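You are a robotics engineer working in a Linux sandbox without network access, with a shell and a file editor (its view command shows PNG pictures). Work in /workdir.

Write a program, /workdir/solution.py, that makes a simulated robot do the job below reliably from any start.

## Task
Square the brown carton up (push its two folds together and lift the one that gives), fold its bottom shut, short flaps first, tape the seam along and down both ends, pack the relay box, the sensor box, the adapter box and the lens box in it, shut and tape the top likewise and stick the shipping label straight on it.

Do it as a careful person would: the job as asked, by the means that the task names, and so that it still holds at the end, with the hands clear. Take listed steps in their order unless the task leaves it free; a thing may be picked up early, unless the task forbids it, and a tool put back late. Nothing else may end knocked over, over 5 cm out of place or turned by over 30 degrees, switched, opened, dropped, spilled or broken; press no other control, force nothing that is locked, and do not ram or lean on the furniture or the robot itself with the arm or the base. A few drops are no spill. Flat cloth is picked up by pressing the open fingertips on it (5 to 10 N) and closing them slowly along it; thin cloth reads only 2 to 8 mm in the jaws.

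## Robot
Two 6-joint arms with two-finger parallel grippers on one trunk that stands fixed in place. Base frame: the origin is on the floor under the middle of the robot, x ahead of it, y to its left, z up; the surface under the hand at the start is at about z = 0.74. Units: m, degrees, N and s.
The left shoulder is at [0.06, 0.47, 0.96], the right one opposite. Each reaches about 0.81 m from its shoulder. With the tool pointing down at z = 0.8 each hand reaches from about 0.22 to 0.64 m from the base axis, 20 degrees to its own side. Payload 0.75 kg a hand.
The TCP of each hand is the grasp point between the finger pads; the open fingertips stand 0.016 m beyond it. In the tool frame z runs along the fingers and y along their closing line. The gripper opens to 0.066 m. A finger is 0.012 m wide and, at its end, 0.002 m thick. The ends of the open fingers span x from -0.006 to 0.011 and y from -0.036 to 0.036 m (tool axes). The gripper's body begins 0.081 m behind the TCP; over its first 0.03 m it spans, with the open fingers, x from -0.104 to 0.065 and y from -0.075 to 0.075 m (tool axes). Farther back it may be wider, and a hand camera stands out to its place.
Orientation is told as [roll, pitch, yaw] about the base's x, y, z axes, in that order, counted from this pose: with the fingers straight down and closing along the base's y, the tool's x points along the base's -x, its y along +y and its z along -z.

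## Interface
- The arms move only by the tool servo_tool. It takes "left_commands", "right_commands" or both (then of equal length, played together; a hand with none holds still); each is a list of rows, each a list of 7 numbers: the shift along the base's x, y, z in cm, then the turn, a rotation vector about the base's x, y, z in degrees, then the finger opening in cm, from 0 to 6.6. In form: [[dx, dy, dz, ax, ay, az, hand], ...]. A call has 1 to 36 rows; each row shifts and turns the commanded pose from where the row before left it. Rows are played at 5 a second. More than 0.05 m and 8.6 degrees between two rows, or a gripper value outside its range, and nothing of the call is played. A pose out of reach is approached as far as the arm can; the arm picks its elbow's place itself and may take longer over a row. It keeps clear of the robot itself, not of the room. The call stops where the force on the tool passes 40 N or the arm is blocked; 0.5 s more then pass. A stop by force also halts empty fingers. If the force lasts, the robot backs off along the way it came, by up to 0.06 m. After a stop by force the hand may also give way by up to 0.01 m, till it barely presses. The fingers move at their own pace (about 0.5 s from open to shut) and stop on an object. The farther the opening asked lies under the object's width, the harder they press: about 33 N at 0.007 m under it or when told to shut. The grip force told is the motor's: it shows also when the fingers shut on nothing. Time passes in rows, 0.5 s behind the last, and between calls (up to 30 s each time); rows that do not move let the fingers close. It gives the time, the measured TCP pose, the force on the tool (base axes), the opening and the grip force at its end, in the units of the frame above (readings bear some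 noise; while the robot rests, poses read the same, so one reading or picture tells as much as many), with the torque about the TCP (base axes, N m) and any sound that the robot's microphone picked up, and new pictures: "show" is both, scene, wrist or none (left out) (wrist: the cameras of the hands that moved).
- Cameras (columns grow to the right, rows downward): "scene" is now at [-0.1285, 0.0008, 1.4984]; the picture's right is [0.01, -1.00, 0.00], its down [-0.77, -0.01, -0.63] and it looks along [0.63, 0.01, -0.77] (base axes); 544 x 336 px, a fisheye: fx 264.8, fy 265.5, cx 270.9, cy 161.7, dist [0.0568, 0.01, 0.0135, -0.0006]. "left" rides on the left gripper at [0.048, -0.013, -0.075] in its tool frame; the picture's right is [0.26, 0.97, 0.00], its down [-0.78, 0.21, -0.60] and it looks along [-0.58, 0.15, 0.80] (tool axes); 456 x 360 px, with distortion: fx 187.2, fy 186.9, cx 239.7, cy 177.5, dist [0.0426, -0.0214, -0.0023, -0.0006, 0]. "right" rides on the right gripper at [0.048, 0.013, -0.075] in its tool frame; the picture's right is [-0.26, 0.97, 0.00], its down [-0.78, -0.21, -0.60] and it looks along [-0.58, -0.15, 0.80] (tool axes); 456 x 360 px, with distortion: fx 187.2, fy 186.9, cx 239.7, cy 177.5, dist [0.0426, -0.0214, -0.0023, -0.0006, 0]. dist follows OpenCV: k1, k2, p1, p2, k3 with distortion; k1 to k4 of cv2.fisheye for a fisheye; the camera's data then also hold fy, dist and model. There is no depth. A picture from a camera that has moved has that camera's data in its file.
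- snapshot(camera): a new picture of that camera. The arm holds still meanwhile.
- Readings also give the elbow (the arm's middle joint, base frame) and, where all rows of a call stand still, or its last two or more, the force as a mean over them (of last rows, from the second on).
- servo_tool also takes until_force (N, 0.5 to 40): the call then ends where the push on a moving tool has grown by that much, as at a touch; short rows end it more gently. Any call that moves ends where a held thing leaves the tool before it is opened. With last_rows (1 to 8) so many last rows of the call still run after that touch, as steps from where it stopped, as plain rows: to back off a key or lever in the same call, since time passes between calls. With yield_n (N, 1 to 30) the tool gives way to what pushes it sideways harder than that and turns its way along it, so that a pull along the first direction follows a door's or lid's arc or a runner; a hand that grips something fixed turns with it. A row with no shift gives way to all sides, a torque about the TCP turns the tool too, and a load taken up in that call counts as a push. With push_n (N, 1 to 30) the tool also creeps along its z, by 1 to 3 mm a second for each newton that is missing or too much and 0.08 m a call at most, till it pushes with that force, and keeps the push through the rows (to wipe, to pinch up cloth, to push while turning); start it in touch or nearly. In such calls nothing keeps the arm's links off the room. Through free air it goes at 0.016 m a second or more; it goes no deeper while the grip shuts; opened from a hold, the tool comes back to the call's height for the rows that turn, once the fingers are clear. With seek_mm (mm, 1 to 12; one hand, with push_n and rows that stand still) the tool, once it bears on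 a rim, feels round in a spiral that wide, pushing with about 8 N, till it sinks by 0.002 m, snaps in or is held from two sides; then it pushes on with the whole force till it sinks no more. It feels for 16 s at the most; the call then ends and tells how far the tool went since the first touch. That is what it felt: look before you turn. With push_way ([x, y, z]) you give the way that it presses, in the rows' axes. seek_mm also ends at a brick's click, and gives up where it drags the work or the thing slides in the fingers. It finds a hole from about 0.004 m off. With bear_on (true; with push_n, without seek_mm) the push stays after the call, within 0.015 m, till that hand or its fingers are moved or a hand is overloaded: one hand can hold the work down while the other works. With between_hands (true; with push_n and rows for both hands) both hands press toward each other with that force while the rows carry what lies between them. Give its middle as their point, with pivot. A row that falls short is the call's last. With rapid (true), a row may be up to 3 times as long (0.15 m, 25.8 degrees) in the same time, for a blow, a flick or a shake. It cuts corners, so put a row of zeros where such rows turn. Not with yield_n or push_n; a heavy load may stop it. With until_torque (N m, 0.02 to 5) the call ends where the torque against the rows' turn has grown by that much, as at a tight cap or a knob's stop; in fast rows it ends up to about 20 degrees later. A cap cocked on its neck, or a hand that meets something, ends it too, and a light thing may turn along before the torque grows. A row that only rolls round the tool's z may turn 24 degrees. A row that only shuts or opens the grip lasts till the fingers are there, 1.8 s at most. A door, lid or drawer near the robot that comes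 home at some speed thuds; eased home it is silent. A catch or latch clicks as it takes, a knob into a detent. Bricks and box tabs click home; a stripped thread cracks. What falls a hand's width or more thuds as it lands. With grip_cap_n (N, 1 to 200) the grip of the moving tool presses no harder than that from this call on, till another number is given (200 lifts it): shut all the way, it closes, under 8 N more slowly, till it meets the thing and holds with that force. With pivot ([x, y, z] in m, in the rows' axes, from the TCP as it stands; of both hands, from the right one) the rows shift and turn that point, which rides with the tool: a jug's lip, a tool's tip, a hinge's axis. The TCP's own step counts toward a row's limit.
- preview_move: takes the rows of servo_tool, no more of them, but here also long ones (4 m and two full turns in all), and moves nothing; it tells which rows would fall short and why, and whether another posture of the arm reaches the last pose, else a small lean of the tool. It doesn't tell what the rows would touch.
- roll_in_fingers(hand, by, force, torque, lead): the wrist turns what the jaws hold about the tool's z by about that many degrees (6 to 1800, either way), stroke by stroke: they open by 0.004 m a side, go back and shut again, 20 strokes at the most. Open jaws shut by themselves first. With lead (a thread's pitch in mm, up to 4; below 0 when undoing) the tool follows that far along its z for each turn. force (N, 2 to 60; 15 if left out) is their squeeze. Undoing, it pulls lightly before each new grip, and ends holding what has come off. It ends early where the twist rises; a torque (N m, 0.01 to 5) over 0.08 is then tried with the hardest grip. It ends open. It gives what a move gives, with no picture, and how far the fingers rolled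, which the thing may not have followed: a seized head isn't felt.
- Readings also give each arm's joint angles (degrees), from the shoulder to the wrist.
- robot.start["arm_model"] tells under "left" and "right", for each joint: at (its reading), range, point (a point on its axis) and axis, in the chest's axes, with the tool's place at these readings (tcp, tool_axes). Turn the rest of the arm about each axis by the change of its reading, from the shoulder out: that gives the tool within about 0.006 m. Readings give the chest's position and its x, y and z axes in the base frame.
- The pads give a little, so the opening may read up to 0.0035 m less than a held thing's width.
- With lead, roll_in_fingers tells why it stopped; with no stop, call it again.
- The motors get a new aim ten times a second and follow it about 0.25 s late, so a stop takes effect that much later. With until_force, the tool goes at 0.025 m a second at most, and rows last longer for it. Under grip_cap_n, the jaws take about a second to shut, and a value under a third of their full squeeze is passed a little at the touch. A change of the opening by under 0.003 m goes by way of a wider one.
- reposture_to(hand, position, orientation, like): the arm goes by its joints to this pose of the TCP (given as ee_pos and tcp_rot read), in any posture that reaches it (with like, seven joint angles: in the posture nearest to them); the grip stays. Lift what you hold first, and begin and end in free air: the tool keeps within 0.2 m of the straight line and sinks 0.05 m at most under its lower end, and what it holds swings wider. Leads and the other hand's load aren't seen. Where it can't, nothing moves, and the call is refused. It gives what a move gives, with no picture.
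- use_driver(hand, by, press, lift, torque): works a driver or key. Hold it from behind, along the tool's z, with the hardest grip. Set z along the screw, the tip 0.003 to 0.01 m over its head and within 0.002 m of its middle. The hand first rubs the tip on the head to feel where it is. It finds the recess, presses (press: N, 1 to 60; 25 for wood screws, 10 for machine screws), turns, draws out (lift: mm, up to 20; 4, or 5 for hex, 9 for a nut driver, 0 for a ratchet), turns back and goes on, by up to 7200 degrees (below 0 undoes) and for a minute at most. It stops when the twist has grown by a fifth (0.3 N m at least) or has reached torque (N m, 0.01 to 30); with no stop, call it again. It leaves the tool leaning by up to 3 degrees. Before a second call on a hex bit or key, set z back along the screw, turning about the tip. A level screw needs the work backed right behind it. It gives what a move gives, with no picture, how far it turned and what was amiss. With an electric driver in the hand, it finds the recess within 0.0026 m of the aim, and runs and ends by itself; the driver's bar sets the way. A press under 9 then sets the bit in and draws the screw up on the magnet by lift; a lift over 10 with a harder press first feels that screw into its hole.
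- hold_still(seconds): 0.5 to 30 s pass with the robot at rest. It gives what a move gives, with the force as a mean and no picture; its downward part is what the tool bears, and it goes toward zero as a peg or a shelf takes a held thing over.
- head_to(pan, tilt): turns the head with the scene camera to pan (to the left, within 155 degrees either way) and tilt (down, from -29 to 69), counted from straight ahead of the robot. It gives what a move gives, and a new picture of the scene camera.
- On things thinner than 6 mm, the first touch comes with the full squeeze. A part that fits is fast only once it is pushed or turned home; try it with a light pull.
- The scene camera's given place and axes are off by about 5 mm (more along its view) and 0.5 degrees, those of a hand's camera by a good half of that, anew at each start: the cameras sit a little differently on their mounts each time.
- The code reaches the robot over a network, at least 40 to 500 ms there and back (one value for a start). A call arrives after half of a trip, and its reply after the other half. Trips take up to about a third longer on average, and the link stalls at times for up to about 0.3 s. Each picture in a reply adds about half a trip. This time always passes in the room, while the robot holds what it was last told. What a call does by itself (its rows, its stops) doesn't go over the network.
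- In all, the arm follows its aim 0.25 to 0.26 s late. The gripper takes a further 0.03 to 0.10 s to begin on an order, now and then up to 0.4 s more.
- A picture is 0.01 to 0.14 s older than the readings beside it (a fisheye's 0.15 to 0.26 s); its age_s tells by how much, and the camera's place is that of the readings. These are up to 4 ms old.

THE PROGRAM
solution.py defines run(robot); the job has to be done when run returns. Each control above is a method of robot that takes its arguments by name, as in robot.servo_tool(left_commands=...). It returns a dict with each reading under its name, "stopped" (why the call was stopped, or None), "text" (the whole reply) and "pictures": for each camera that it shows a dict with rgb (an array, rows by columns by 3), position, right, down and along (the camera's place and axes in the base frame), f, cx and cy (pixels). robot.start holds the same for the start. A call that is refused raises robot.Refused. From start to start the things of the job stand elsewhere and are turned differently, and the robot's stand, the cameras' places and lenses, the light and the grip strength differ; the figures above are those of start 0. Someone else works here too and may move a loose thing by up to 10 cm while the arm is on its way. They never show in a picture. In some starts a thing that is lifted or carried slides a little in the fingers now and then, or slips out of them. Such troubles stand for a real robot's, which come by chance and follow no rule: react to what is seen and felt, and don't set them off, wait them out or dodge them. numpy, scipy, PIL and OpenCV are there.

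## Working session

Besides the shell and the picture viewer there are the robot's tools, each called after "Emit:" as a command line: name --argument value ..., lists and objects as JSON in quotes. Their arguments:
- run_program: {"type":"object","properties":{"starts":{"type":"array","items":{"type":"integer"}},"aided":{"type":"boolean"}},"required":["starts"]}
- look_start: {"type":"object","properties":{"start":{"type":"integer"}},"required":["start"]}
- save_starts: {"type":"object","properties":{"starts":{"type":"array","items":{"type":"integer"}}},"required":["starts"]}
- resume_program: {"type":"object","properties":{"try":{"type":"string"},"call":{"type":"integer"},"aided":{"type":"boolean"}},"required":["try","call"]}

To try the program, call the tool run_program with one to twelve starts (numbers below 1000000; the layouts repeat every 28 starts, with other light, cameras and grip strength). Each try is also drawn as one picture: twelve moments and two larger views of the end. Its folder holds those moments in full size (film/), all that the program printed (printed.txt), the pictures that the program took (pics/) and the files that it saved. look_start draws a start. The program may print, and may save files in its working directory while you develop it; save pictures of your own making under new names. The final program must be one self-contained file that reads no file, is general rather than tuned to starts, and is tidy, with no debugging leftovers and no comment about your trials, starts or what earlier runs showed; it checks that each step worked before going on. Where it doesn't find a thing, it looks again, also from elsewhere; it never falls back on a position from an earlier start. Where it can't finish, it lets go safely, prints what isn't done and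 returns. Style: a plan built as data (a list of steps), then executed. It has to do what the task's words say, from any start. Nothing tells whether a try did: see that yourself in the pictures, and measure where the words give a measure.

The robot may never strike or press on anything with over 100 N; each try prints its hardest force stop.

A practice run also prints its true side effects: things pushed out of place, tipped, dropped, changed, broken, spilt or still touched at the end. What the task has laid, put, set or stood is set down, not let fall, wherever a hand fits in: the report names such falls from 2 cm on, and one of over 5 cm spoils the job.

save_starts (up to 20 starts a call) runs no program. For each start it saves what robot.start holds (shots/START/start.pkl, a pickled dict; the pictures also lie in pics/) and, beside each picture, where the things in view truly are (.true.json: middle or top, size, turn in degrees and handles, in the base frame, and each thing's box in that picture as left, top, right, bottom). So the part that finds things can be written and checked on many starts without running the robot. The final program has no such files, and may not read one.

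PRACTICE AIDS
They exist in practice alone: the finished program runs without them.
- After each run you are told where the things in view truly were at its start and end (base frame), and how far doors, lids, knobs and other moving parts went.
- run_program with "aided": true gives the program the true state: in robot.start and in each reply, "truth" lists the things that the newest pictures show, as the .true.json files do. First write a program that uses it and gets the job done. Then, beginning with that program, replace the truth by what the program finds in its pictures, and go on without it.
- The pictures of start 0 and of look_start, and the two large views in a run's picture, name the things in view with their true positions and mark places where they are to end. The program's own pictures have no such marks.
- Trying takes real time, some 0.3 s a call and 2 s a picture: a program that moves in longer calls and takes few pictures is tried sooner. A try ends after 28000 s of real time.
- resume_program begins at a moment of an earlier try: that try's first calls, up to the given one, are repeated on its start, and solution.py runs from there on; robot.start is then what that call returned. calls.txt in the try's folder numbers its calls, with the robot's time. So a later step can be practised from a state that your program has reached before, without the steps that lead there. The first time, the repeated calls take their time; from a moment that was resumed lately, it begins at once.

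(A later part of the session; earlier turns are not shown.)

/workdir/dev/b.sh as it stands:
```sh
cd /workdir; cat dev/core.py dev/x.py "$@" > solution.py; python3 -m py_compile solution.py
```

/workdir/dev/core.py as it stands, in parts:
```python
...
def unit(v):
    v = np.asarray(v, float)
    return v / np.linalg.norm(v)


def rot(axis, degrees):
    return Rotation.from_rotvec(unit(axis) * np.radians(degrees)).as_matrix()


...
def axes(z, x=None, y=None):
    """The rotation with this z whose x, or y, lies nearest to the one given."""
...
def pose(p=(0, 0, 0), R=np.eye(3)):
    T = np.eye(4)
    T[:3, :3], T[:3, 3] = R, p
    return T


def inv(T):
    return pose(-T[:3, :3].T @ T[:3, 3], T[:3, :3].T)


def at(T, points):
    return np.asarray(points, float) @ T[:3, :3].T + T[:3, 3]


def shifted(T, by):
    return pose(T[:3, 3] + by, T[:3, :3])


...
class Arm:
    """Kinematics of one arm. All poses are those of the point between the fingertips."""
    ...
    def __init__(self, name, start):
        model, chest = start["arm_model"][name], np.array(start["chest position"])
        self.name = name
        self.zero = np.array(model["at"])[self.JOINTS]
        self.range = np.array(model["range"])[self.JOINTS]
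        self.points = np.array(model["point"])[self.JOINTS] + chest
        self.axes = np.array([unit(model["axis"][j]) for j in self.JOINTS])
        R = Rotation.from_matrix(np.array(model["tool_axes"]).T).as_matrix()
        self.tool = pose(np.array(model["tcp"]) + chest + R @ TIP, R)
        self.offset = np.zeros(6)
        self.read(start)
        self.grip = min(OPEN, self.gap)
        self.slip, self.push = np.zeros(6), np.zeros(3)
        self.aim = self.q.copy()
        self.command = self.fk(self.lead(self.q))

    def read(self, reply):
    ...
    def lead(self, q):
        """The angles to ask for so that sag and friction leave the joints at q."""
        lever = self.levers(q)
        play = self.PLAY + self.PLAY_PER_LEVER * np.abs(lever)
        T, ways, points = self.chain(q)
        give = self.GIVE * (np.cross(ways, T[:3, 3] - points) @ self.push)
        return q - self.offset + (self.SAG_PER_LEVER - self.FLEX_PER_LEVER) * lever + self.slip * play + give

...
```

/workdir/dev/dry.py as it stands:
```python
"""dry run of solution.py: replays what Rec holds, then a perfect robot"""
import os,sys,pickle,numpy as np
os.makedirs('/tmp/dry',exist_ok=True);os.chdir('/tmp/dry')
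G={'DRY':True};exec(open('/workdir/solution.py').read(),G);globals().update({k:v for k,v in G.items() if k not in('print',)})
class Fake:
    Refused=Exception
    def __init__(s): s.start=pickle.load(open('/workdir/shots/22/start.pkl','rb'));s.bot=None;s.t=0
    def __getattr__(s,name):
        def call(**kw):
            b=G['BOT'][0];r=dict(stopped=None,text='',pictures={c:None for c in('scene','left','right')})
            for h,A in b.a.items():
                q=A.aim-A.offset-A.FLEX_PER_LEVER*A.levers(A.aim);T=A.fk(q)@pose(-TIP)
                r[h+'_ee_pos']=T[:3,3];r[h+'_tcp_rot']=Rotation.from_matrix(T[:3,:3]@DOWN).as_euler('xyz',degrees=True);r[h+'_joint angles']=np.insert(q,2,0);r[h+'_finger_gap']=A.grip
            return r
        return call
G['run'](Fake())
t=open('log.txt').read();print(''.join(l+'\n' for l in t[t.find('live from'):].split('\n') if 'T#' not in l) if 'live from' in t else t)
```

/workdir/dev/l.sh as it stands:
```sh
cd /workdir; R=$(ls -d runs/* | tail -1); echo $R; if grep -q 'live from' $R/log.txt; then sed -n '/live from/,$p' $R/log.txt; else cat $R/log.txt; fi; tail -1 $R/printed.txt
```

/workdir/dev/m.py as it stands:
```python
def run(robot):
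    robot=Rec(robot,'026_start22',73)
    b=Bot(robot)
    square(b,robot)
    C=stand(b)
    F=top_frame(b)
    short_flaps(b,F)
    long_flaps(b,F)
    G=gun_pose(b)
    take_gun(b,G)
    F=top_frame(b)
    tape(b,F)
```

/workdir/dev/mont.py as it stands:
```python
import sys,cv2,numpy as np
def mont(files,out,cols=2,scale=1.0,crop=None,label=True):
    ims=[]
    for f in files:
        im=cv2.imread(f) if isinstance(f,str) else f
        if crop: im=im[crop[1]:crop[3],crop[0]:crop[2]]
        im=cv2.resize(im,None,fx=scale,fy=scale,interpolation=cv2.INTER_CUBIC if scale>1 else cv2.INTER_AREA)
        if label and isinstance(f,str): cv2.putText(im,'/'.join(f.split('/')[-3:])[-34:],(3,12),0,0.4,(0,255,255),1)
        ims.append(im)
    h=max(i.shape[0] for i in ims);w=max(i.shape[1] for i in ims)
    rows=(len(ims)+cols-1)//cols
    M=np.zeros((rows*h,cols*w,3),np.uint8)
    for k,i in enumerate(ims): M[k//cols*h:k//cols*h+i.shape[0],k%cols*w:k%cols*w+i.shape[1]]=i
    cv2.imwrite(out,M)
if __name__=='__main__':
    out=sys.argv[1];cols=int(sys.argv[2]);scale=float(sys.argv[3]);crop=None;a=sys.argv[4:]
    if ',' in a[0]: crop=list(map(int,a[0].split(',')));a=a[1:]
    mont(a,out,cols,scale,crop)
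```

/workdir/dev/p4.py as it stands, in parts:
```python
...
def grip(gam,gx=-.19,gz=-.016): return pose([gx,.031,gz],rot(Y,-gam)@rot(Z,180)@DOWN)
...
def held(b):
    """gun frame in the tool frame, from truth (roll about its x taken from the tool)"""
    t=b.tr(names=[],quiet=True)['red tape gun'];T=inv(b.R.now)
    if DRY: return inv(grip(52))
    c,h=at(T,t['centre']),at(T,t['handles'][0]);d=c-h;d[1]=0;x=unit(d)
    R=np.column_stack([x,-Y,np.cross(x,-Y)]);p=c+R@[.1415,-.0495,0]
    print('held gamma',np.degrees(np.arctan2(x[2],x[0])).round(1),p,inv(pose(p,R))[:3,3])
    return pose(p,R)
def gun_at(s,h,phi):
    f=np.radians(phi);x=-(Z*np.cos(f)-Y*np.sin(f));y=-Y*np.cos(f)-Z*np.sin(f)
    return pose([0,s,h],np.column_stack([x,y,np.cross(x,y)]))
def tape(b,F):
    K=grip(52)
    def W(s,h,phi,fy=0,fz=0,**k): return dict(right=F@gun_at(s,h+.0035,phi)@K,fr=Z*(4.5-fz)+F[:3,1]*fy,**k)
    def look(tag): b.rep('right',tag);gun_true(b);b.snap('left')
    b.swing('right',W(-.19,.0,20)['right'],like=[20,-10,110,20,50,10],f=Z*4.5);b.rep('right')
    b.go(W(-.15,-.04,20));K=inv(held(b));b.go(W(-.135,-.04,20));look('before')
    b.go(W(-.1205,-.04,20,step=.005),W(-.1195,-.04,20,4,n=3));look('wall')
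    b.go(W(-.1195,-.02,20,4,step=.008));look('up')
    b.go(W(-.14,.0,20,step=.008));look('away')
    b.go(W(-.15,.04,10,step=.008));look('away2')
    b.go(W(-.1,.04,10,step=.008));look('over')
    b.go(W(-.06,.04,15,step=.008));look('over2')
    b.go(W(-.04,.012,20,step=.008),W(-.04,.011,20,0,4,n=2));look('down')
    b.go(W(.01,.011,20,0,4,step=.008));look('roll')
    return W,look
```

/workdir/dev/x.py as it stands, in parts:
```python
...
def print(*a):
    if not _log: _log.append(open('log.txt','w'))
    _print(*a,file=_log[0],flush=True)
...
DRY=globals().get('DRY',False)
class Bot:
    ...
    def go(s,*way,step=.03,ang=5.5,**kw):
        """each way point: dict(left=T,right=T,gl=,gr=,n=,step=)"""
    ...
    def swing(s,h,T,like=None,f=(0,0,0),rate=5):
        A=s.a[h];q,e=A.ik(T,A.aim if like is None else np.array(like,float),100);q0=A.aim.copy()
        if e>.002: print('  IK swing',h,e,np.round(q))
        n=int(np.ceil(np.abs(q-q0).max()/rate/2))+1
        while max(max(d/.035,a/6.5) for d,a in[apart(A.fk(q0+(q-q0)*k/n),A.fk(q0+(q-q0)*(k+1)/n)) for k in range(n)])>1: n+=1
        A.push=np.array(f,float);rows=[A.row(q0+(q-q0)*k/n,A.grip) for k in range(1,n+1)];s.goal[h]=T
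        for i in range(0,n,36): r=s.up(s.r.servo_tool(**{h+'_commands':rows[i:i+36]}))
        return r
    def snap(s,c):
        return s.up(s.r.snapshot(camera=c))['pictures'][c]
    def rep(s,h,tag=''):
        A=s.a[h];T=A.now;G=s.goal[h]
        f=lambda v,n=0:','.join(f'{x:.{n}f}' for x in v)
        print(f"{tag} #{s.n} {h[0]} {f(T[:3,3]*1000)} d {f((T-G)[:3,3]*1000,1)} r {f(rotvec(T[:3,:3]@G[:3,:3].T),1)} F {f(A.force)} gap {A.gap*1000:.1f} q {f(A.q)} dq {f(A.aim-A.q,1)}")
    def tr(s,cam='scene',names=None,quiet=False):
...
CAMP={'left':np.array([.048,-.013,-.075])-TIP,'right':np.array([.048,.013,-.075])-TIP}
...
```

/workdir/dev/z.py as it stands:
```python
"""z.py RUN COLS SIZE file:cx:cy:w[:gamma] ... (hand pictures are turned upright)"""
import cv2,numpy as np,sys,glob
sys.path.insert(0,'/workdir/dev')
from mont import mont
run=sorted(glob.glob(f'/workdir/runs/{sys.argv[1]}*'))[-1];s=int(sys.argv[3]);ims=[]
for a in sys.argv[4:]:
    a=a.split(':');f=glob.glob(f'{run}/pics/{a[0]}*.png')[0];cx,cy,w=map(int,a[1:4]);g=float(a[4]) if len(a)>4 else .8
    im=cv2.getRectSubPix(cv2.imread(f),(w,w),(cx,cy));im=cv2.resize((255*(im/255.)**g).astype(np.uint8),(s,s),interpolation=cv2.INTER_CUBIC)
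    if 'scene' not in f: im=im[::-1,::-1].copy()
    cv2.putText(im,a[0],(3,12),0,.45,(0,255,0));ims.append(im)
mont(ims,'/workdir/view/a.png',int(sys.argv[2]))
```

View /workdir/view/a.png

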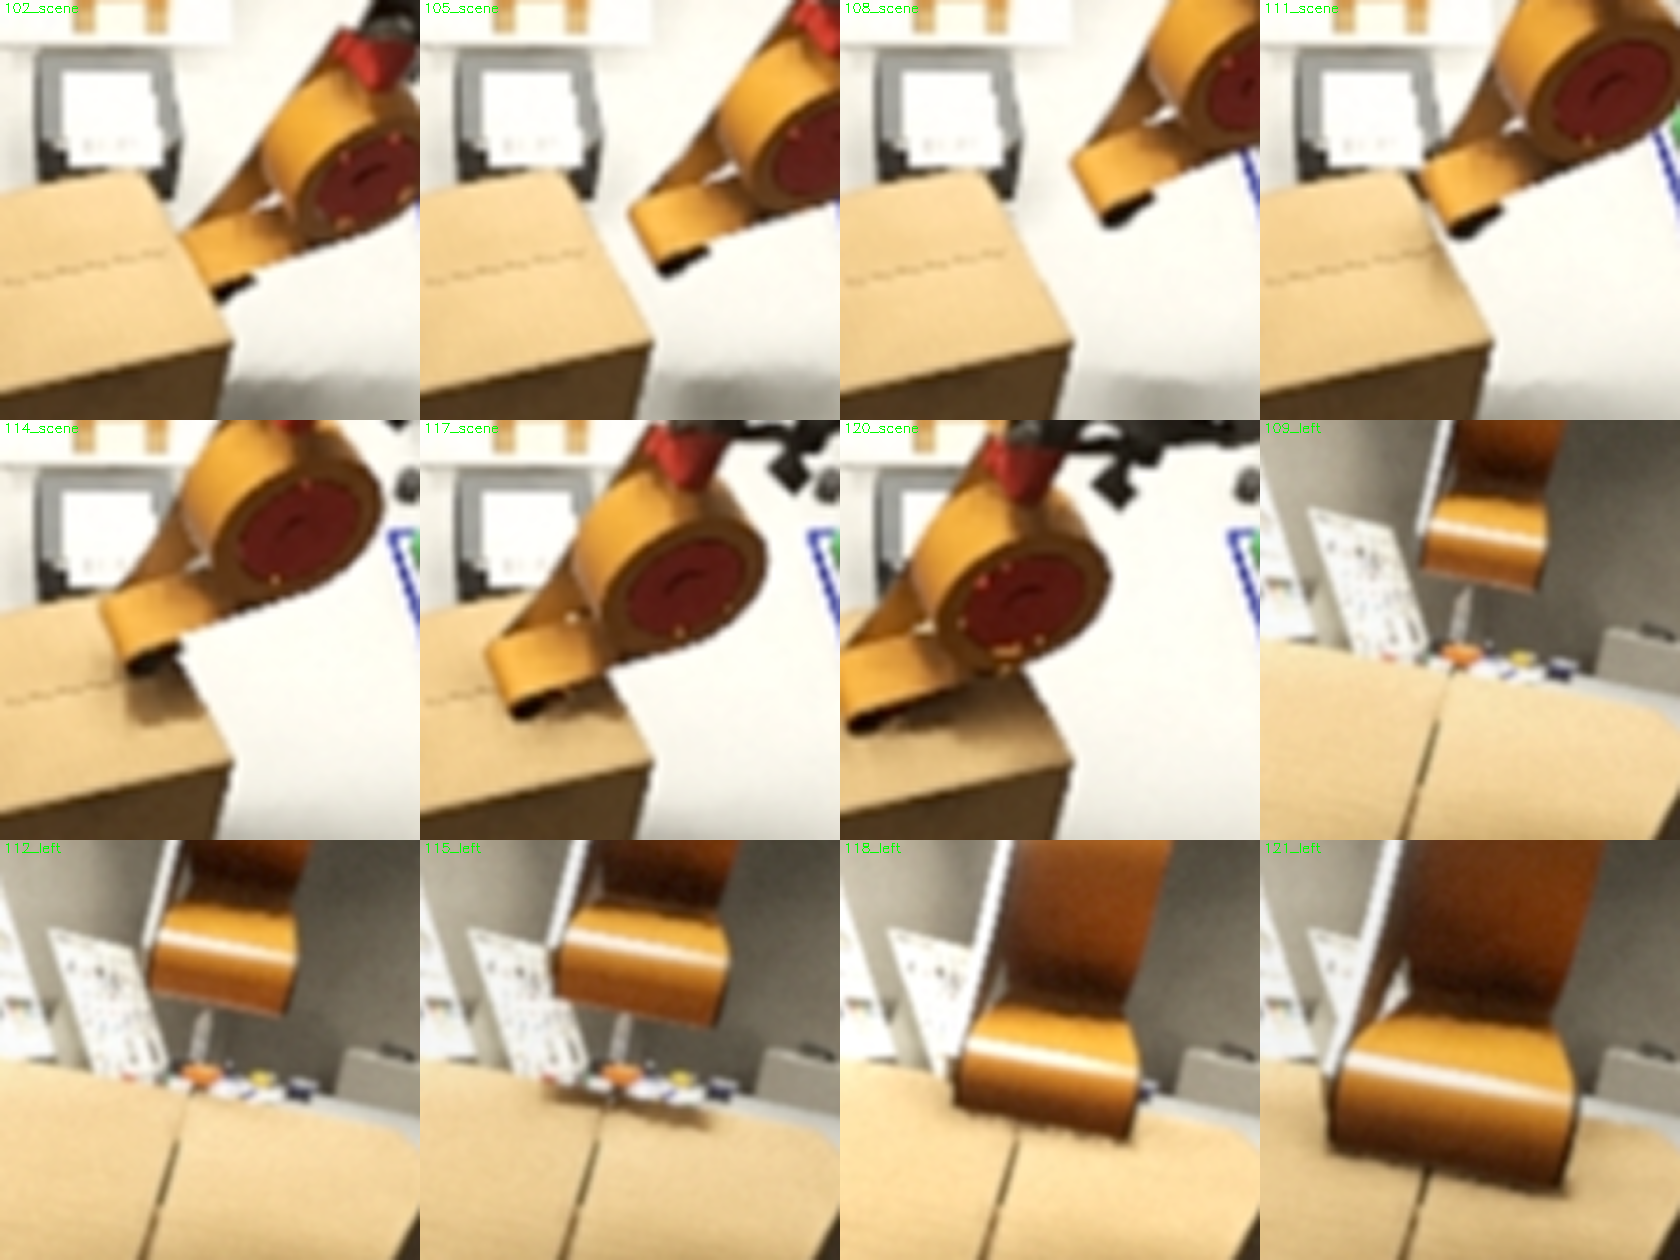

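```bash
cd /workdir && python3 - <<'E'
s=open('dev/core.py').read()
s=s.replace("self.slip, self.push = np.zeros(6), np.zeros(3)","self.slip, self.push = np.zeros(6), np.zeros(3)\n        self.contact, self.weight, self.middle = np.zeros(3), 0.0, np.zeros(3)")
s=s.replace("give = self.GIVE * (np.cross(ways, T[:3, 3] - points) @ self.push)","give = self.GIVE * (np.cross(ways, at(T, self.contact) - points) @ self.push\n                            + np.cross(ways, at(T, self.middle) - points)[:, 2] * self.weight)")
open('dev/core.py','w').write(s)
s=open('dev/p4.py').read()
i=s.index("    b.go(W(-.1195,-.02,20,4,step=.008));look('up')")
s=s[:i]+"""    b.R.contact=inv(K)[:3,3];b.R.middle=at(inv(K),[-.11,.04,0]);b.R.weight=2.8
    def W(s,h,phi,fy=0,fz=0,**k): return dict(right=F@gun_at(s,h+.0035,phi)@K,fr=-Z*fz+F[:3,1]*fy,**k)
    b.go(W(-.14,-.04,20),W(-.14,.03,20),W(-.09,.03,20),W(-.09,.02,20));b.rep('right','hover')
    b.go(W(-.09,.012,20,n=2),W(-.09,.012,20,0,5,n=3));b.rep('right','5')
    b.go(W(-.09,.012,20,0,10,n=3));b.rep('right','10')
    b.go(W(-.06,.012,20,0,10,step=.008));look('roll10')
    b.go(W(-.03,.012,20,0,15,step=.008));look('roll15')
    b.go(W(-.03,.012,20,n=3),W(-.03,.04,10,step=.008));look('lift')
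    b.go(W(.0,.04,10,step=.008));look('pull')
    return W,look
"""
open('dev/p4.py','w').write(s)
E
sh dev/b.sh dev/p[1234].py dev/m.py; python3 dev/dry.py | grep -c IK
```

```text
0
```

Emit:
resume_program --try "026_start22" --call 73 --aided true

```text
start 22: the program ran to its end; ended at 141 s after 15 calls; force stops 0; side effects: ship carton back bottom is still touched; ship carton front bottom is still touched; ship gun is still touched; picture: runs/028_start22/film.png
truly, at the start (base frame, m): brown carton middle [0.41, 0.03, 0.742], turned -90.0 degrees; relay box middle [0.47, 0.22, 0.755], turned 3.0 degrees; brown carton inside top [0.365, 0.03, 0.818], turned -90.0 degrees; sensor box middle [0.335, 0.22, 0.756], turned -2.0 degrees; adapter box middle [0.605, 0.08, 0.757], turned -86.0 degrees; lens box middle [0.595, 0.21, 0.762], turned -5.0 degrees; shipping label middle [0.635, -0.115, 0.815], turned -90.0 degrees; brown carton back bottom flap middle [0.321, -0.12, 0.751], turned to 0.0 degrees (shut 90.0, open 0.0); brown carton back wall middle [0.41, -0.12, 0.751], turned to 178.0 degrees (shut 90.0, open 0.0); brown carton front bottom flap middle [0.321, 0.03, 0.742], turned to 0.0 degrees (shut 90.0, open 0.0); brown carton left bottom flap middle [0.325, 0.06, 0.748], turned to 0.0 degrees (shut 90.0, open 0.0); brown carton back top flap middle [0.499, -0.12, 0.751], turned to 0.0 degrees (shut 90.0, open 0.0); brown carton left wall middle [0.41, 0.06, 0.748], turned to 2.0 degrees (shut 90.0, open 0.0); brown carton front top flap middle [0.499, 0.03, 0.742], turned to 0.0 degrees (shut 90.0, open 0.0); brown carton left top flap middle [0.495, 0.06, 0.748], turned to 0.0 degrees (shut 90.0, open 0.0); red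 tape gun middle [0.459, -0.313, 0.769], turned 5.0 degrees
truly, at the end (base frame, m): brown carton middle [0.298, -0.055, 0.866], turned -76.0 degrees; relay box middle [0.47, 0.22, 0.755], turned 3.0 degrees; brown carton inside top [0.372, -0.036, 0.911], turned -76.0 degrees; sensor box middle [0.335, 0.22, 0.756], turned -2.0 degrees; adapter box middle [0.605, 0.08, 0.757], turned -86.0 degrees; lens box middle [0.595, 0.21, 0.762], turned -5.0 degrees; shipping label middle [0.635, -0.115, 0.815], turned -90.0 degrees; brown carton left bottom flap middle [0.356, 0.034, 0.913], turned to 90.0 degrees (shut 90.0, open 0.0); brown carton left wall middle [0.345, 0.071, 0.866], turned to 92.4 degrees (shut 90.0, open 0.0); red tape gun middle [0.386, -0.106, 1.089], turned 105.0 degrees; brown carton back bottom flap middle [0.408, -0.02, 0.917], turned to 90.3 degrees (shut 90.0, open 0.0); brown carton front bottom flap middle [0.335, -0.045, 0.917], turned to 90.3 degrees (shut 90.0, open 0.0); brown carton back wall middle [0.445, -0.011, 0.866], turned to 87.6 degrees (shut 90.0, open 0.0); brown carton left top flap middle [0.345, 0.071, 0.781], turned to -0.0 degrees (shut 90.0, open 0.0); brown carton front top flap middle [0.3, -0.054, 0.778], turned to 2.4 degrees (shut 90.0, open 0.0); label feeder middle [0.661, -0.115, 0.777], turned -90.0 degrees
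truly, parts that move: brown carton back bottom flap turns from 90 (shut) to 0 (open) degrees: 0 at the start, 0 to 90.3 on the way, 90.3 at the end; brown carton back wall turns from 90 (shut) to 0 (open) degrees: 178 at the start, 87.6 to 178 on the way, 87.6 at the end; brown carton front bottom flap turns from 90 (shut) to 0 (open) degrees: 0 at the start, 0 to 90.3 on the way, 90.3 at the end; brown carton left bottom flap turns from 90 (shut) to 0 (open) degrees: 0 at the start, 0 to 90 on the way, 90 at the end; brown carton back top flap turns from 90 (shut) to 0 (open) degrees: 0 at the start, 0 to 0 on the way, 0 at the end; brown carton left wall turns from 90 (shut) to 0 (open) degrees: 2 at the start, 2 to 92.4 on the way, 92.4 at the end; brown carton front top flap turns from 90 (shut) to 0 (open) degrees: 0 at the start, 0 to 2.5 on the way, 2.4 at the end; brown carton left top flap turns from 90 (shut) to 0 (open) degrees: 0 at the start, 0 to 0 on the way, -0 at the end
```

```bash
cd /workdir && sh dev/l.sh | grep -v 'T#'; R=$(ls -d runs/* | tail -1); python3 dev/z.py 028 4 420 $(for f in $(ls $R/pics/*scene.png | tail -4); do echo $(basename $f .png):300:150:90; done) $(for f in $(ls $R/pics/*left.png | tail -4); do echo $(basename $f .png):220:195:110; done)
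```

```text
runs/028_start22
------- live from here
hover #74 r 429,-218,1102 d -1.1,-1.3,1.2 r 0.0,-0.0,0.1 F 2,-1,2 gap 21.8 q 33,-11,101,5,47,24 dq 0.2,0.3,-0.2,-0.3,-0.2,0.4
  ! 75 ['heard: rip']
5 #75 r 429,-216,1088 d -0.7,0.1,-4.2 r 0.1,0.5,-0.1 F -2,-1,4 gap 21.8 q 33,-10,103,5,45,24 dq 0.1,-0.1,-0.5,-0.4,0.2,-0.0
10 #76 r 430,-217,1083 d 0.1,-0.4,-9.1 r -0.5,1.2,-0.2 F 0,-0,5 gap 22.4 q 33,-10,103,5,45,24 dq 0.1,-0.7,-0.4,-0.1,-0.2,-0.1
  ! 77 ['heard: rip']
roll10 #77 r 423,-190,1082 d 0.8,-2.7,-10.0 r -0.9,1.1,-0.3 F -8,-9,-3 gap 22.7 q 38,-8,101,-0,45,31 dq 0.3,-0.6,-0.6,-0.0,-0.2,0.1
 gun c [38.9 -7.4 26.5] h [-19.9   1.7 -48.6] tilt 89 yaw 107.0 [0.407, -0.186, 1.038] gap 22.7
  ! 80 ['heard: rip']
roll15 #80 r 417,-162,1079 d 1.2,-4.0,-13.1 r -0.8,1.6,-1.0 F -6,-9,2 gap 23.0 q 42,-5,99,-5,46,39 dq 0.4,-0.7,-0.9,0.0,-0.2,-0.8
 gun c [39.  -5.3 26.1] h [-19.2   1.5 -48. ] tilt 88 yaw 107.0 [0.399, -0.156, 1.036] gap 23.0
lift #83 r 408,-130,1135 d -0.4,-0.2,0.2 r 0.4,0.3,-0.4 F -8,-11,-14 gap 21.8 q 51,1,81,-17,63,44 dq 0.0,0.0,0.0,-0.2,-0.1,-0.4
 gun c [39.8 -9.7 25.3] h [-19.3   6.4 -48.7] tilt 90 yaw 105.0 [0.393, -0.135, 1.09] gap 21.8
pull #86 r 401,-100,1135 d -0.2,0.1,-0.6 r 0.2,0.2,-0.4 F -8,-13,-14 gap 21.8 q 55,5,76,-19,65,47 dq -0.0,-0.1,-0.0,0.0,-0.1,-0.5
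 gun c [ 39.9 -10.   25.3] h [-18.6   5.7 -47.9] tilt 90 yaw 105.0 [0.386, -0.106, 1.089] gap 21.8
```

View /workdir/view/a.png

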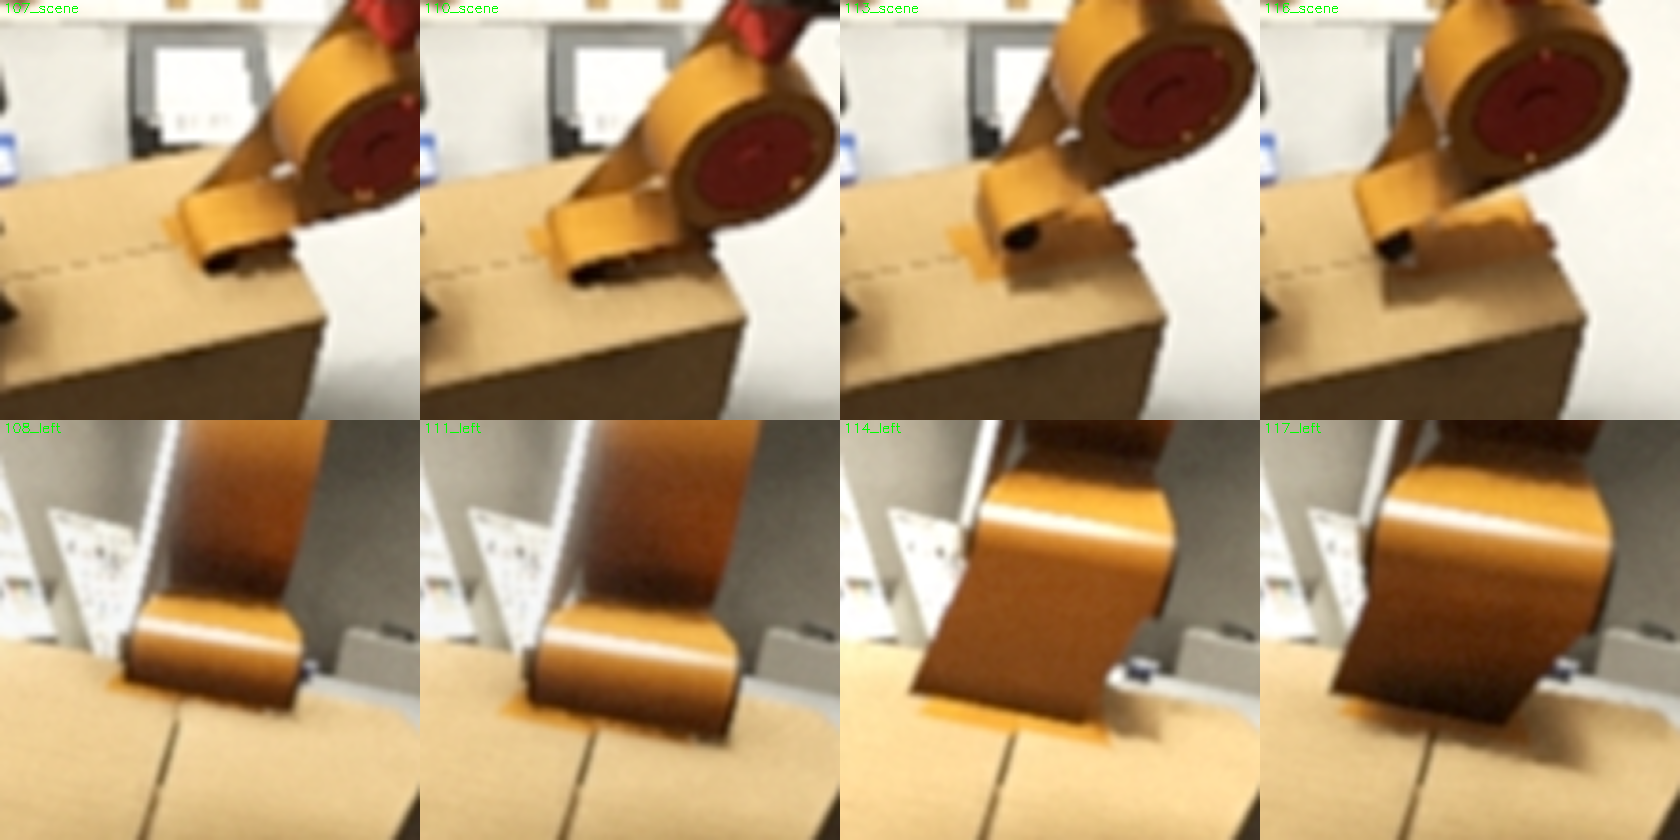

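```bash
cd /workdir
python3 - <<'E'
s=open('dev/p4.py').read()
i=s.index("def tape(b,F):")
s=s[:i]+'''def roller_true(b,F,tag=''):
    T=b.tr(names=['c inside','c front bottom','c back bottom','c front top','c back top']);t=T.get('red tape gun')
    if t is None or DRY: return np.zeros(3)
    c,h=at(inv(F),t['centre']),at(inv(F),t['handles'][0]);d=unit(c-h);z=unit(-X+d*d[0]);x=rot(z,-11.06)@d;y=np.cross(z,x)
    p=c+x*.1415-y*.0495-Z*.0035;e=at(inv(F)@b.R.now,b.R.contact)-Z*.0035
    print(tag,'roller true',(p*1000).round(1),'phi',np.degrees(np.arctan2(x[1],-x[2])).round(1),'model',(e*1000).round(1),'gap',round(b.R.gap*1000,1));return p-e
def tape(b,F):
    K=grip(52)
    def W(s,h,phi,fy=0,fz=0,**k): return dict(right=F@gun_at(s,h+.0035,phi)@K,fr=Z*(4.5-fz)+F[:3,1]*fy,**k)
    b.swing('right',W(-.19,.0,20)['right'],like=[20,-10,110,20,50,10],f=Z*4.5);b.rep('right')
    b.go(W(-.15,-.04,20));K=inv(held(b))
    b.R.contact=inv(K)[:3,3];b.R.middle=at(inv(K),[-.11,.04,0]);b.R.weight=2.8
    def W(s,h,phi,fy=0,fz=0,**k): return dict(right=F@gun_at(s,h+.0035,phi)@K,fr=-Z*fz+F[:3,1]*fy,**k)
    def look(tag): roller_true(b,F,tag);b.snap('left')
    b.go(W(-.135,-.03,15));e=roller_true(b,F,'before')
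    K=inv(pose(inv(K)[:3,3]+b.R.now[:3,:3].T@F[:3,:3]@e,inv(K)[:3,:3]));b.R.contact=inv(K)[:3,3]
    b.go(W(-.13,-.03,15));look('before')
    b.go(W(-.1205,-.03,15,step=.005),W(-.119,-.03,15,3,n=3));look('wall')
    b.go(W(-.119,-.0,15,3,step=.008));look('up')
    b.go(W(-.12,.02,15,n=3),W(-.10,.022,15,n=3));look('over')
    b.go(W(-.095,.012,15,n=2),W(-.095,.011,15,0,4,n=2),W(-.06,.011,15,0,4,step=.01));look('top')
    b.go(W(.03,.011,18,0,4,step=.015));look('mid')
    b.go(dict(left=shifted(b.goal['left'],Z*.03+F[:3,1]*.02)),dict(left=F@pose([-.13,.2,.03],axes([.7,-.55,-.45],x=-Z))));look('left gone')
    b.go(W(.095,.011,22,0,4,step=.015));look('end')
    b.go(W(.11,.012,22,0,1,step=.008),W(.14,.012,20,step=.01));look('beyond')
    b.go(W(.15,-.01,16,step=.01));look('down1')
    b.go(W(.148,-.025,14,step=.006));look('down2')
    b.go(W(.14,-.037,12,step=.006));look('down3')
    b.go(W(.19,-.02,20,step=.01));look('away')
'''
open('dev/p4.py','w').write(s)
E
sed -i "s/Rec(robot,'026_start22',73)/Rec(robot,'026_start22',67)/" dev/m.py;sh dev/b.sh dev/p[1234].py dev/m.py; python3 dev/dry.py; sed -n '64,69p' runs/026_start22/calls.txt
```

```text
live from here
  IK left call 88 way 1 0.0 [ 60.  -3. 128.  -4.   6.   1.]


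64 118.2 s snapshot
65 124.8 s servo_tool
66 125.7 s servo_tool
67 125.8 s snapshot
68 126.6 s servo_tool
69 126.6 s snapshot
```

Emit:
resume_program --try "026_start22" --call 67 --aided true

```text
start 22: the program ran to its end; ended at 148 s after 41 calls; force stops 0; side effects: ship gun is still touched; picture: runs/029_start22/film.png
truly, at the start (base frame, m): brown carton middle [0.41, 0.03, 0.742], turned -90.0 degrees; relay box middle [0.47, 0.22, 0.755], turned 3.0 degrees; brown carton inside top [0.365, 0.03, 0.818], turned -90.0 degrees; sensor box middle [0.335, 0.22, 0.756], turned -2.0 degrees; adapter box middle [0.605, 0.08, 0.757], turned -86.0 degrees; lens box middle [0.595, 0.21, 0.762], turned -5.0 degrees; shipping label middle [0.635, -0.115, 0.815], turned -90.0 degrees; brown carton back bottom flap middle [0.321, -0.12, 0.751], turned to 0.0 degrees (shut 90.0, open 0.0); brown carton back wall middle [0.41, -0.12, 0.751], turned to 178.0 degrees (shut 90.0, open 0.0); brown carton front bottom flap middle [0.321, 0.03, 0.742], turned to 0.0 degrees (shut 90.0, open 0.0); brown carton left bottom flap middle [0.325, 0.06, 0.748], turned to 0.0 degrees (shut 90.0, open 0.0); brown carton back top flap middle [0.499, -0.12, 0.751], turned to 0.0 degrees (shut 90.0, open 0.0); brown carton left wall middle [0.41, 0.06, 0.748], turned to 2.0 degrees (shut 90.0, open 0.0); brown carton front top flap middle [0.499, 0.03, 0.742], turned to 0.0 degrees (shut 90.0, open 0.0); brown carton left top flap middle [0.495, 0.06, 0.748], turned to 0.0 degrees (shut 90.0, open 0.0); red tape gun middle [0.459, -0.313, 0.769], turned 5.0 degrees
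truly, at the end (base frame, m): brown carton middle [0.297, -0.053, 0.866], turned -76.0 degrees; relay box middle [0.47, 0.22, 0.755], turned 3.0 degrees; brown carton inside top [0.372, -0.034, 0.911], turned -76.0 degrees; sensor box middle [0.335, 0.22, 0.756], turned -2.0 degrees; lens box middle [0.595, 0.21, 0.762], turned -5.0 degrees; shipping label middle [0.635, -0.115, 0.815], turned -90.0 degrees; red tape gun middle [0.351, 0.052, 1.016], turned 102.0 degrees; brown carton left bottom flap middle [0.355, 0.036, 0.913], turned to 90.0 degrees (shut 90.0, open 0.0); brown carton left wall middle [0.344, 0.072, 0.866], turned to 92.4 degrees (shut 90.0, open 0.0); brown carton front bottom flap middle [0.334, -0.044, 0.917], turned to 90.3 degrees (shut 90.0, open 0.0); brown carton back bottom flap middle [0.407, -0.019, 0.917], turned to 90.3 degrees (shut 90.0, open 0.0); brown carton left top flap middle [0.344, 0.072, 0.782], turned to -0.0 degrees (shut 90.0, open 0.0); brown carton back wall middle [0.444, -0.009, 0.866], turned to 87.6 degrees (shut 90.0, open 0.0); brown carton right bottom flap middle [0.386, -0.098, 0.913], turned to 90.0 degrees (shut 90.0, open 0.0); brown carton front top flap middle [0.298, -0.053, 0.778], turned to 1.9 degrees (shut 90.0, open 0.0); brown carton right wall middle [0.397, -0.135, 0.866], turned to 92.4 degrees (shut 90.0, open 0.0)
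truly, parts that move: brown carton back bottom flap turns from 90 (shut) to 0 (open) degrees: 0 at the start, 0 to 90.3 on the way, 90.3 at the end; brown carton back wall turns from 90 (shut) to 0 (open) degrees: 178 at the start, 87.6 to 178 on the way, 87.6 at the end; brown carton front bottom flap turns from 90 (shut) to 0 (open) degrees: 0 at the start, 0 to 90.3 on the way, 90.3 at the end; brown carton left bottom flap turns from 90 (shut) to 0 (open) degrees: 0 at the start, 0 to 90 on the way, 90 at the end; brown carton back top flap turns from 90 (shut) to 0 (open) degrees: 0 at the start, 0 to 0 on the way, 0 at the end; brown carton left wall turns from 90 (shut) to 0 (open) degrees: 2 at the start, 2 to 92.4 on the way, 92.4 at the end; brown carton front top flap turns from 90 (shut) to 0 (open) degrees: 0 at the start, 0 to 2.7 on the way, 1.9 at the end; brown carton left top flap turns from 90 (shut) to 0 (open) degrees: 0 at the start, 0 to 0 on the way, -0 at the end
```

```bash
cd /workdir && sh dev/l.sh | cut -c1-150; R=$(ls -d runs/* | tail -1); python3 dev/z.py 029 6 330 $(for f in $(ls $R/pics/*scene.png | tail -12); do echo $(basename $f .png):275:155:130; done) $(for f in $(ls $R/pics/*left.png | tail -12); do echo $(basename $f .png):225:170:220; done)
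```

```text
runs/029_start22
------- live from here
held gamma 51.6 [0.1248 0.0381 0.1374] [-0.1852  0.0381 -0.0125]
   T#69 bbF:90 fbF:90 ftF:2 c inside:[0.372, -0.036, 0.911] y-76 tNone
before roller true [  -0.8 -131.4  -26. ] phi 16.6 model [  -0.  -134.   -28.5] gap 21.8
   T#71 bbF:90 fbF:90 ftF:2 c inside:[0.372, -0.036, 0.911] y-76 tNone
before roller true [  -0.  -128.5  -29. ] phi 16.6 model [  -0.5 -130.   -29.1] gap 21.8
   T#74 bbF:90 fbF:90 ftF:2 c inside:[0.372, -0.036, 0.911] y-76 tNone
wall roller true [  -0.7 -118.6  -29.7] phi 15.4 model [   0.2 -116.6  -28.2] gap 21.8
   T#77 bbF:90 fbF:90 ftF:2 c inside:[0.372, -0.036, 0.911] y-76 tNone
up roller true [  -0.8 -115.2   -0.8] phi 16.0 model [  -1.5 -115.3   -0.2] gap 21.8
   T#80 bbF:90 fbF:90 ftF:2 c inside:[0.372, -0.036, 0.911] y-76 tNone
over roller true [  -1.7 -101.8   21.4] phi 15.5 model [  -0.6 -100.5   22.1] gap 21.8
  ! 82 ['heard: rip']
   T#83 bbF:90 fbF:90 ftF:2 c inside:[0.372, -0.036, 0.911] y-76 tNone
top roller true [ -2.4 -57.8  11.3] phi 16.7 model [  0.3 -60.7  11.3] gap 21.8
  ! 85 ['heard: rip']
   T#86 bbF:90 fbF:90 ftF:2 c inside:[0.372, -0.036, 0.911] y-76 tNone
mid roller true [-2.2 34.4 12.2] phi 20.4 model [ 1.2 30.3 12. ] gap 21.8
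  IK left call 88 way 1 0.0 [ 60.  -3. 128. -17.   6.  15.]
  ! 88 ["left hand out of reach, approached as far as the arm can: row 7 (row 7: the arm can't take that pose from this posture; short by 0.015 m and 
   T#89 bbF:90 fbF:90 ftF:2 c inside:[0.371, -0.034, 0.911] y-76 tNone
left gone roller true [-2.  35.4 11.2] phi 20.4 model [ 0.7 31.8 11.6] gap 21.8
  ! 91 ['heard: rip']
   T#92 bbF:90 fbF:90 ftF:2 c inside:[0.371, -0.034, 0.911] y-76 tNone
end roller true [ -2.6 101.   12.1] phi 25.0 model [ 0.6 95.6 11.9] gap 21.8
   T#95 bbF:90 fbF:90 ftF:2 c inside:[0.371, -0.034, 0.911] y-76 tNone
beyond roller true [ -2.5 144.5  10.3] phi 22.3 model [ -1.4 140.6  12.2] gap 21.8
   T#98 bbF:90 fbF:90 ftF:2 c inside:[0.371, -0.034, 0.911] y-76 tNone
down1 roller true [ -4.9 152.3 -14.6] phi 17.5 model [ -0.4 151.2 -11. ] gap 21.8
  ! 100 ['heard: snap']
   T#101 bbF:90 fbF:90 ftF:2 c inside:[0.371, -0.034, 0.911] y-76 tNone
down2 roller true [ -3.2 152.5 -20.8] phi 16.1 model [  0.8 151.9 -17.7] gap 21.8
   T#104 bbF:90 fbF:90 ftF:2 c inside:[0.372, -0.034, 0.911] y-76 tNone
down3 roller true [ -1.  155.6 -20.2] phi 17.1 model [  2.2 149.7 -20. ] gap 22.1
   T#107 bbF:90 fbF:90 ftF:2 c inside:[0.372, -0.034, 0.911] y-76 tNone
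away roller true [  3.2 185.7 -19.3] phi 20.2 model [  5.1 186.4 -14.5] gap 21.8
```

View /workdir/view/a.png

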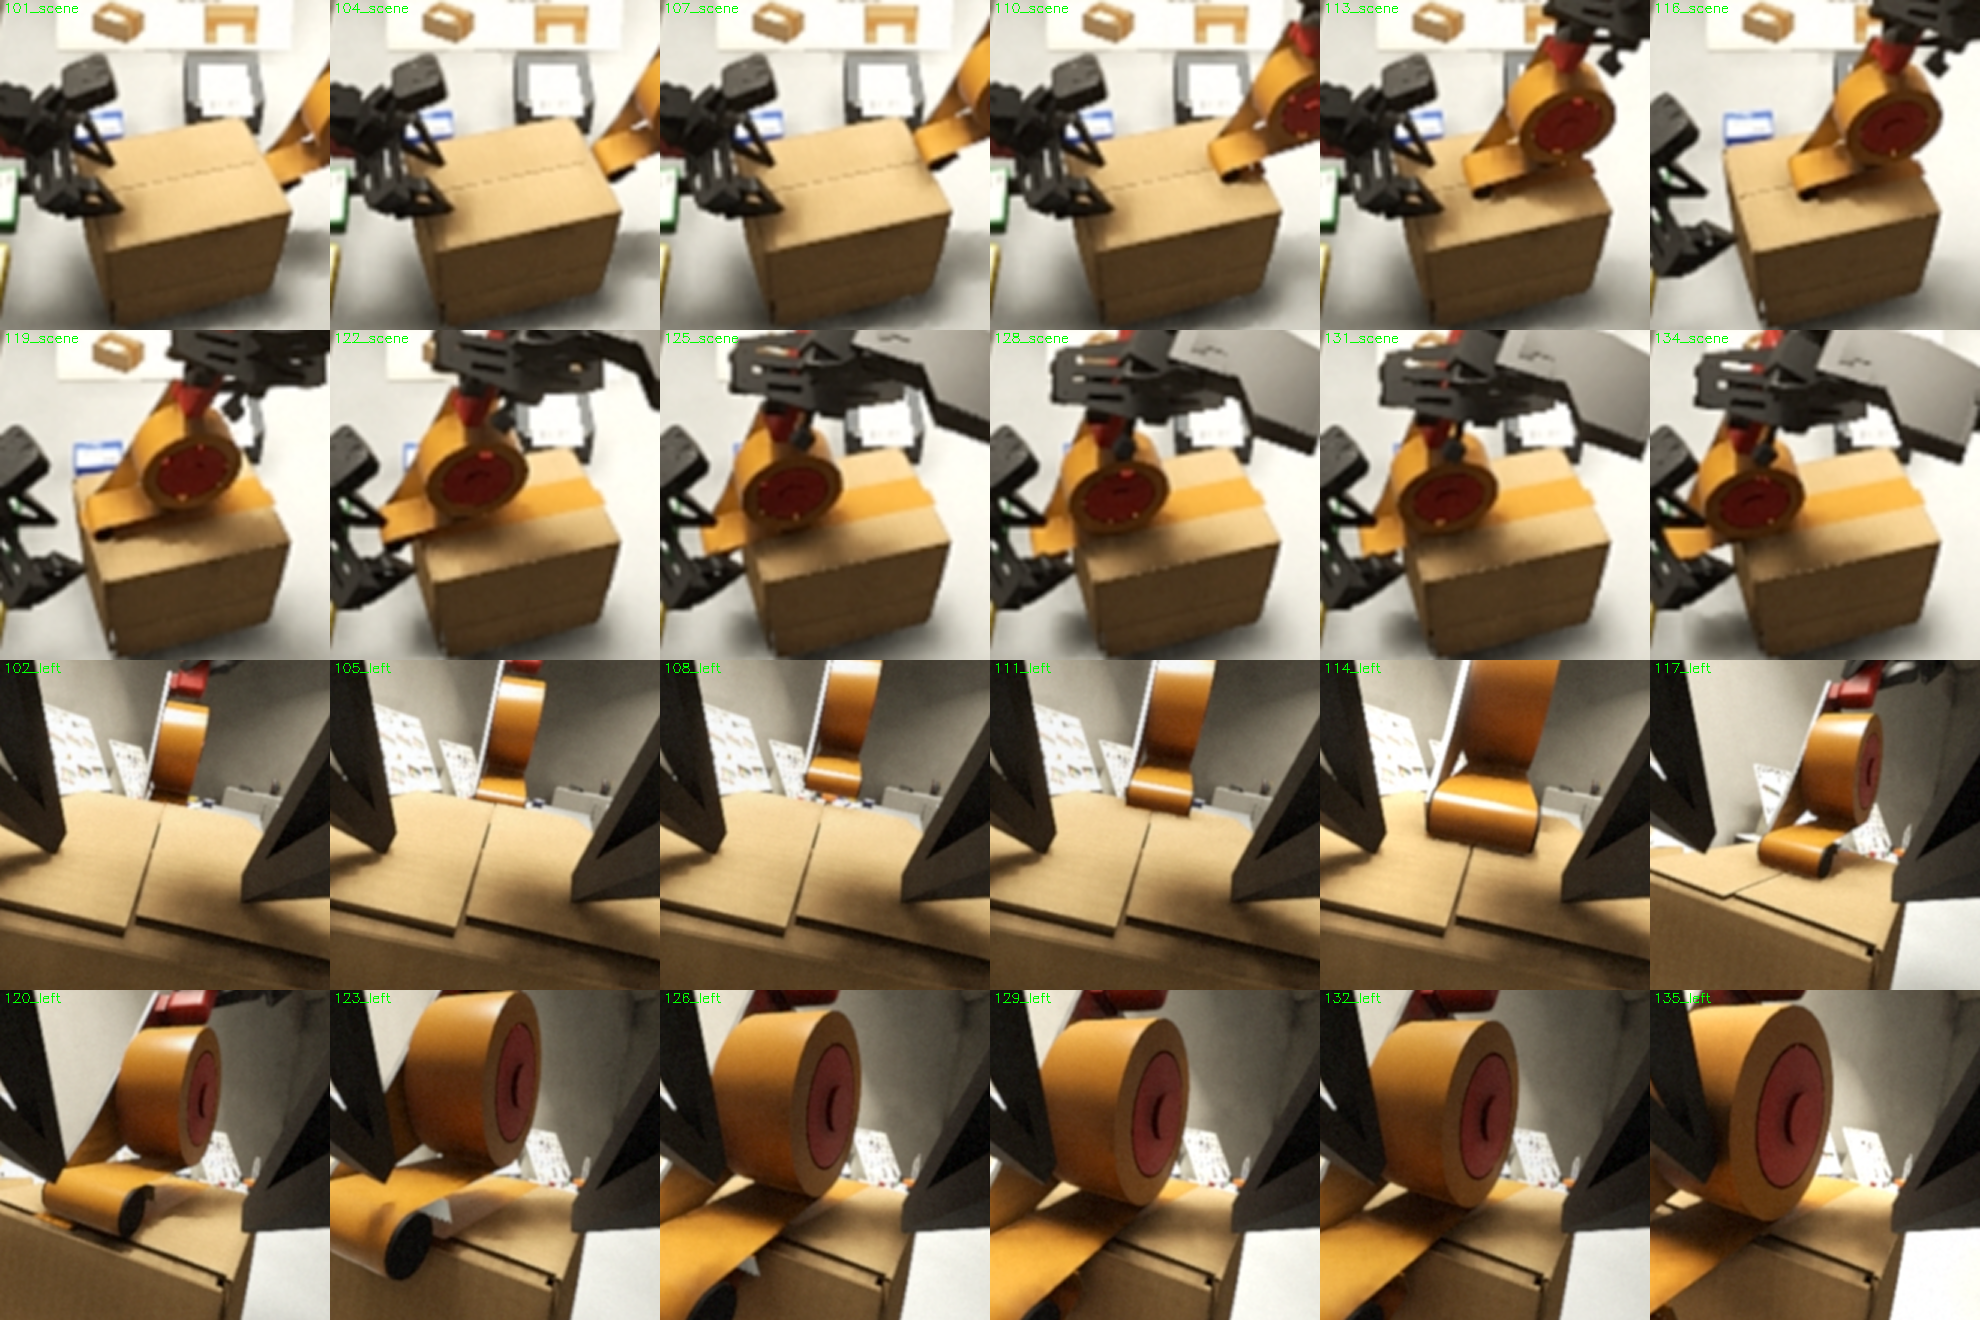

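```bash
cd /workdir
cat >> dev/p4.py <<'E'
    b.go(W(.18,.05,25),W(-.2,.06,20));
    def cam(eye,look):
        R=axes(np.array(look)-eye,x=-Z)@rot(Y,15);b.go(dict(left=F@pose(np.array(eye)-R@CAMP['left'],R),gl=.066));b.snap('left')
    cam(np.array([-.1,.22,.07]),[0,.11,-.02])
    R=axes([.35,-.75,-.55],y=X)
    P=lambda s,h,f=0,**k:dict(left=F@pose([0,s,h],R),fl=-F[:3,1]*f,**k)
    b.go(P(.15,.04,gl=0),P(.112,.015),P(.112,.0,step=.005),P(.111,-.01,2,step=.005));b.rep('left');b.tr(names=['c inside'])
    b.go(P(.111,-.06,2,step=.008));b.rep('left');b.tr(names=['c inside'])
    b.go(P(.14,-.05))
    cam(np.array([-.1,.22,.07]),[0,.11,-.02])
E
sed -i "s/Rec(robot,'026_start22',67)/Rec(robot,'029_start22',108)/" dev/m.py;sh dev/b.sh dev/p[1234].py dev/m.py; python3 dev/dry.py; tail -2 runs/029_start22/calls.txt
```

```text
live from here
  IK left call 112 way 0 0.0 [  55.   -3.  130. -115.    3.  105.]
 #112 l 342,60,906 d 1.0,0.8,-0.1 r -0.6,0.9,1.2 F 4,-4,-4 gap 0.0 q 56,10,126,-174,13,162 dq 0.0,0.0,0.0,0.0,0.0,0.0
  IK left call 114 way 0 0.0073 [  56.   11.  126. -174.   14.  162.]
 #114 l 344,62,856 d 3.7,3.0,-0.3 r -1.1,1.6,2.9 F 4,-4,-4 gap 0.0 q 56,18,128,-174,22,164 dq 0.0,0.0,0.0,0.0,0.0,0.0
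  IK left call 116 way 0 0.0219 [  55.   16.  130. -174.   23.  165.]
  IK left call 117 way 0 0.0 [  60.    4.  130. -107.   11.  110.]


107 148.2 s snapshot
108 148.2 s snapshot
```

```bash
cd /workdir && sed -i "s/R=axes(\[.35,-.75,-.55\],y=X)/R=axes([0,-.55,-.83],y=X)/; s/R=axes(np.array(look)-eye,x=-Z)@rot(Y,15)/R=axes(np.array(look)-eye,x=-Z)@rot(Y,30)/" dev/p4.py; sh dev/b.sh dev/p[1234].py dev/m.py; python3 dev/dry.py
```

```text
live from here
 #112 l 341,59,906 d -0.0,0.0,-0.0 r 0.0,-0.0,0.0 F 4,-4,-4 gap 0.0 q 49,15,105,30,35,-53 dq 0.0,0.0,-0.0,-0.0,0.0,0.0
 #114 l 341,59,856 d -0.0,0.0,-0.0 r 0.0,0.0,0.0 F 4,-4,-4 gap 0.0 q 49,20,108,38,28,-62 dq 0.0,0.0,-0.0,-0.0,0.0,0.0
```

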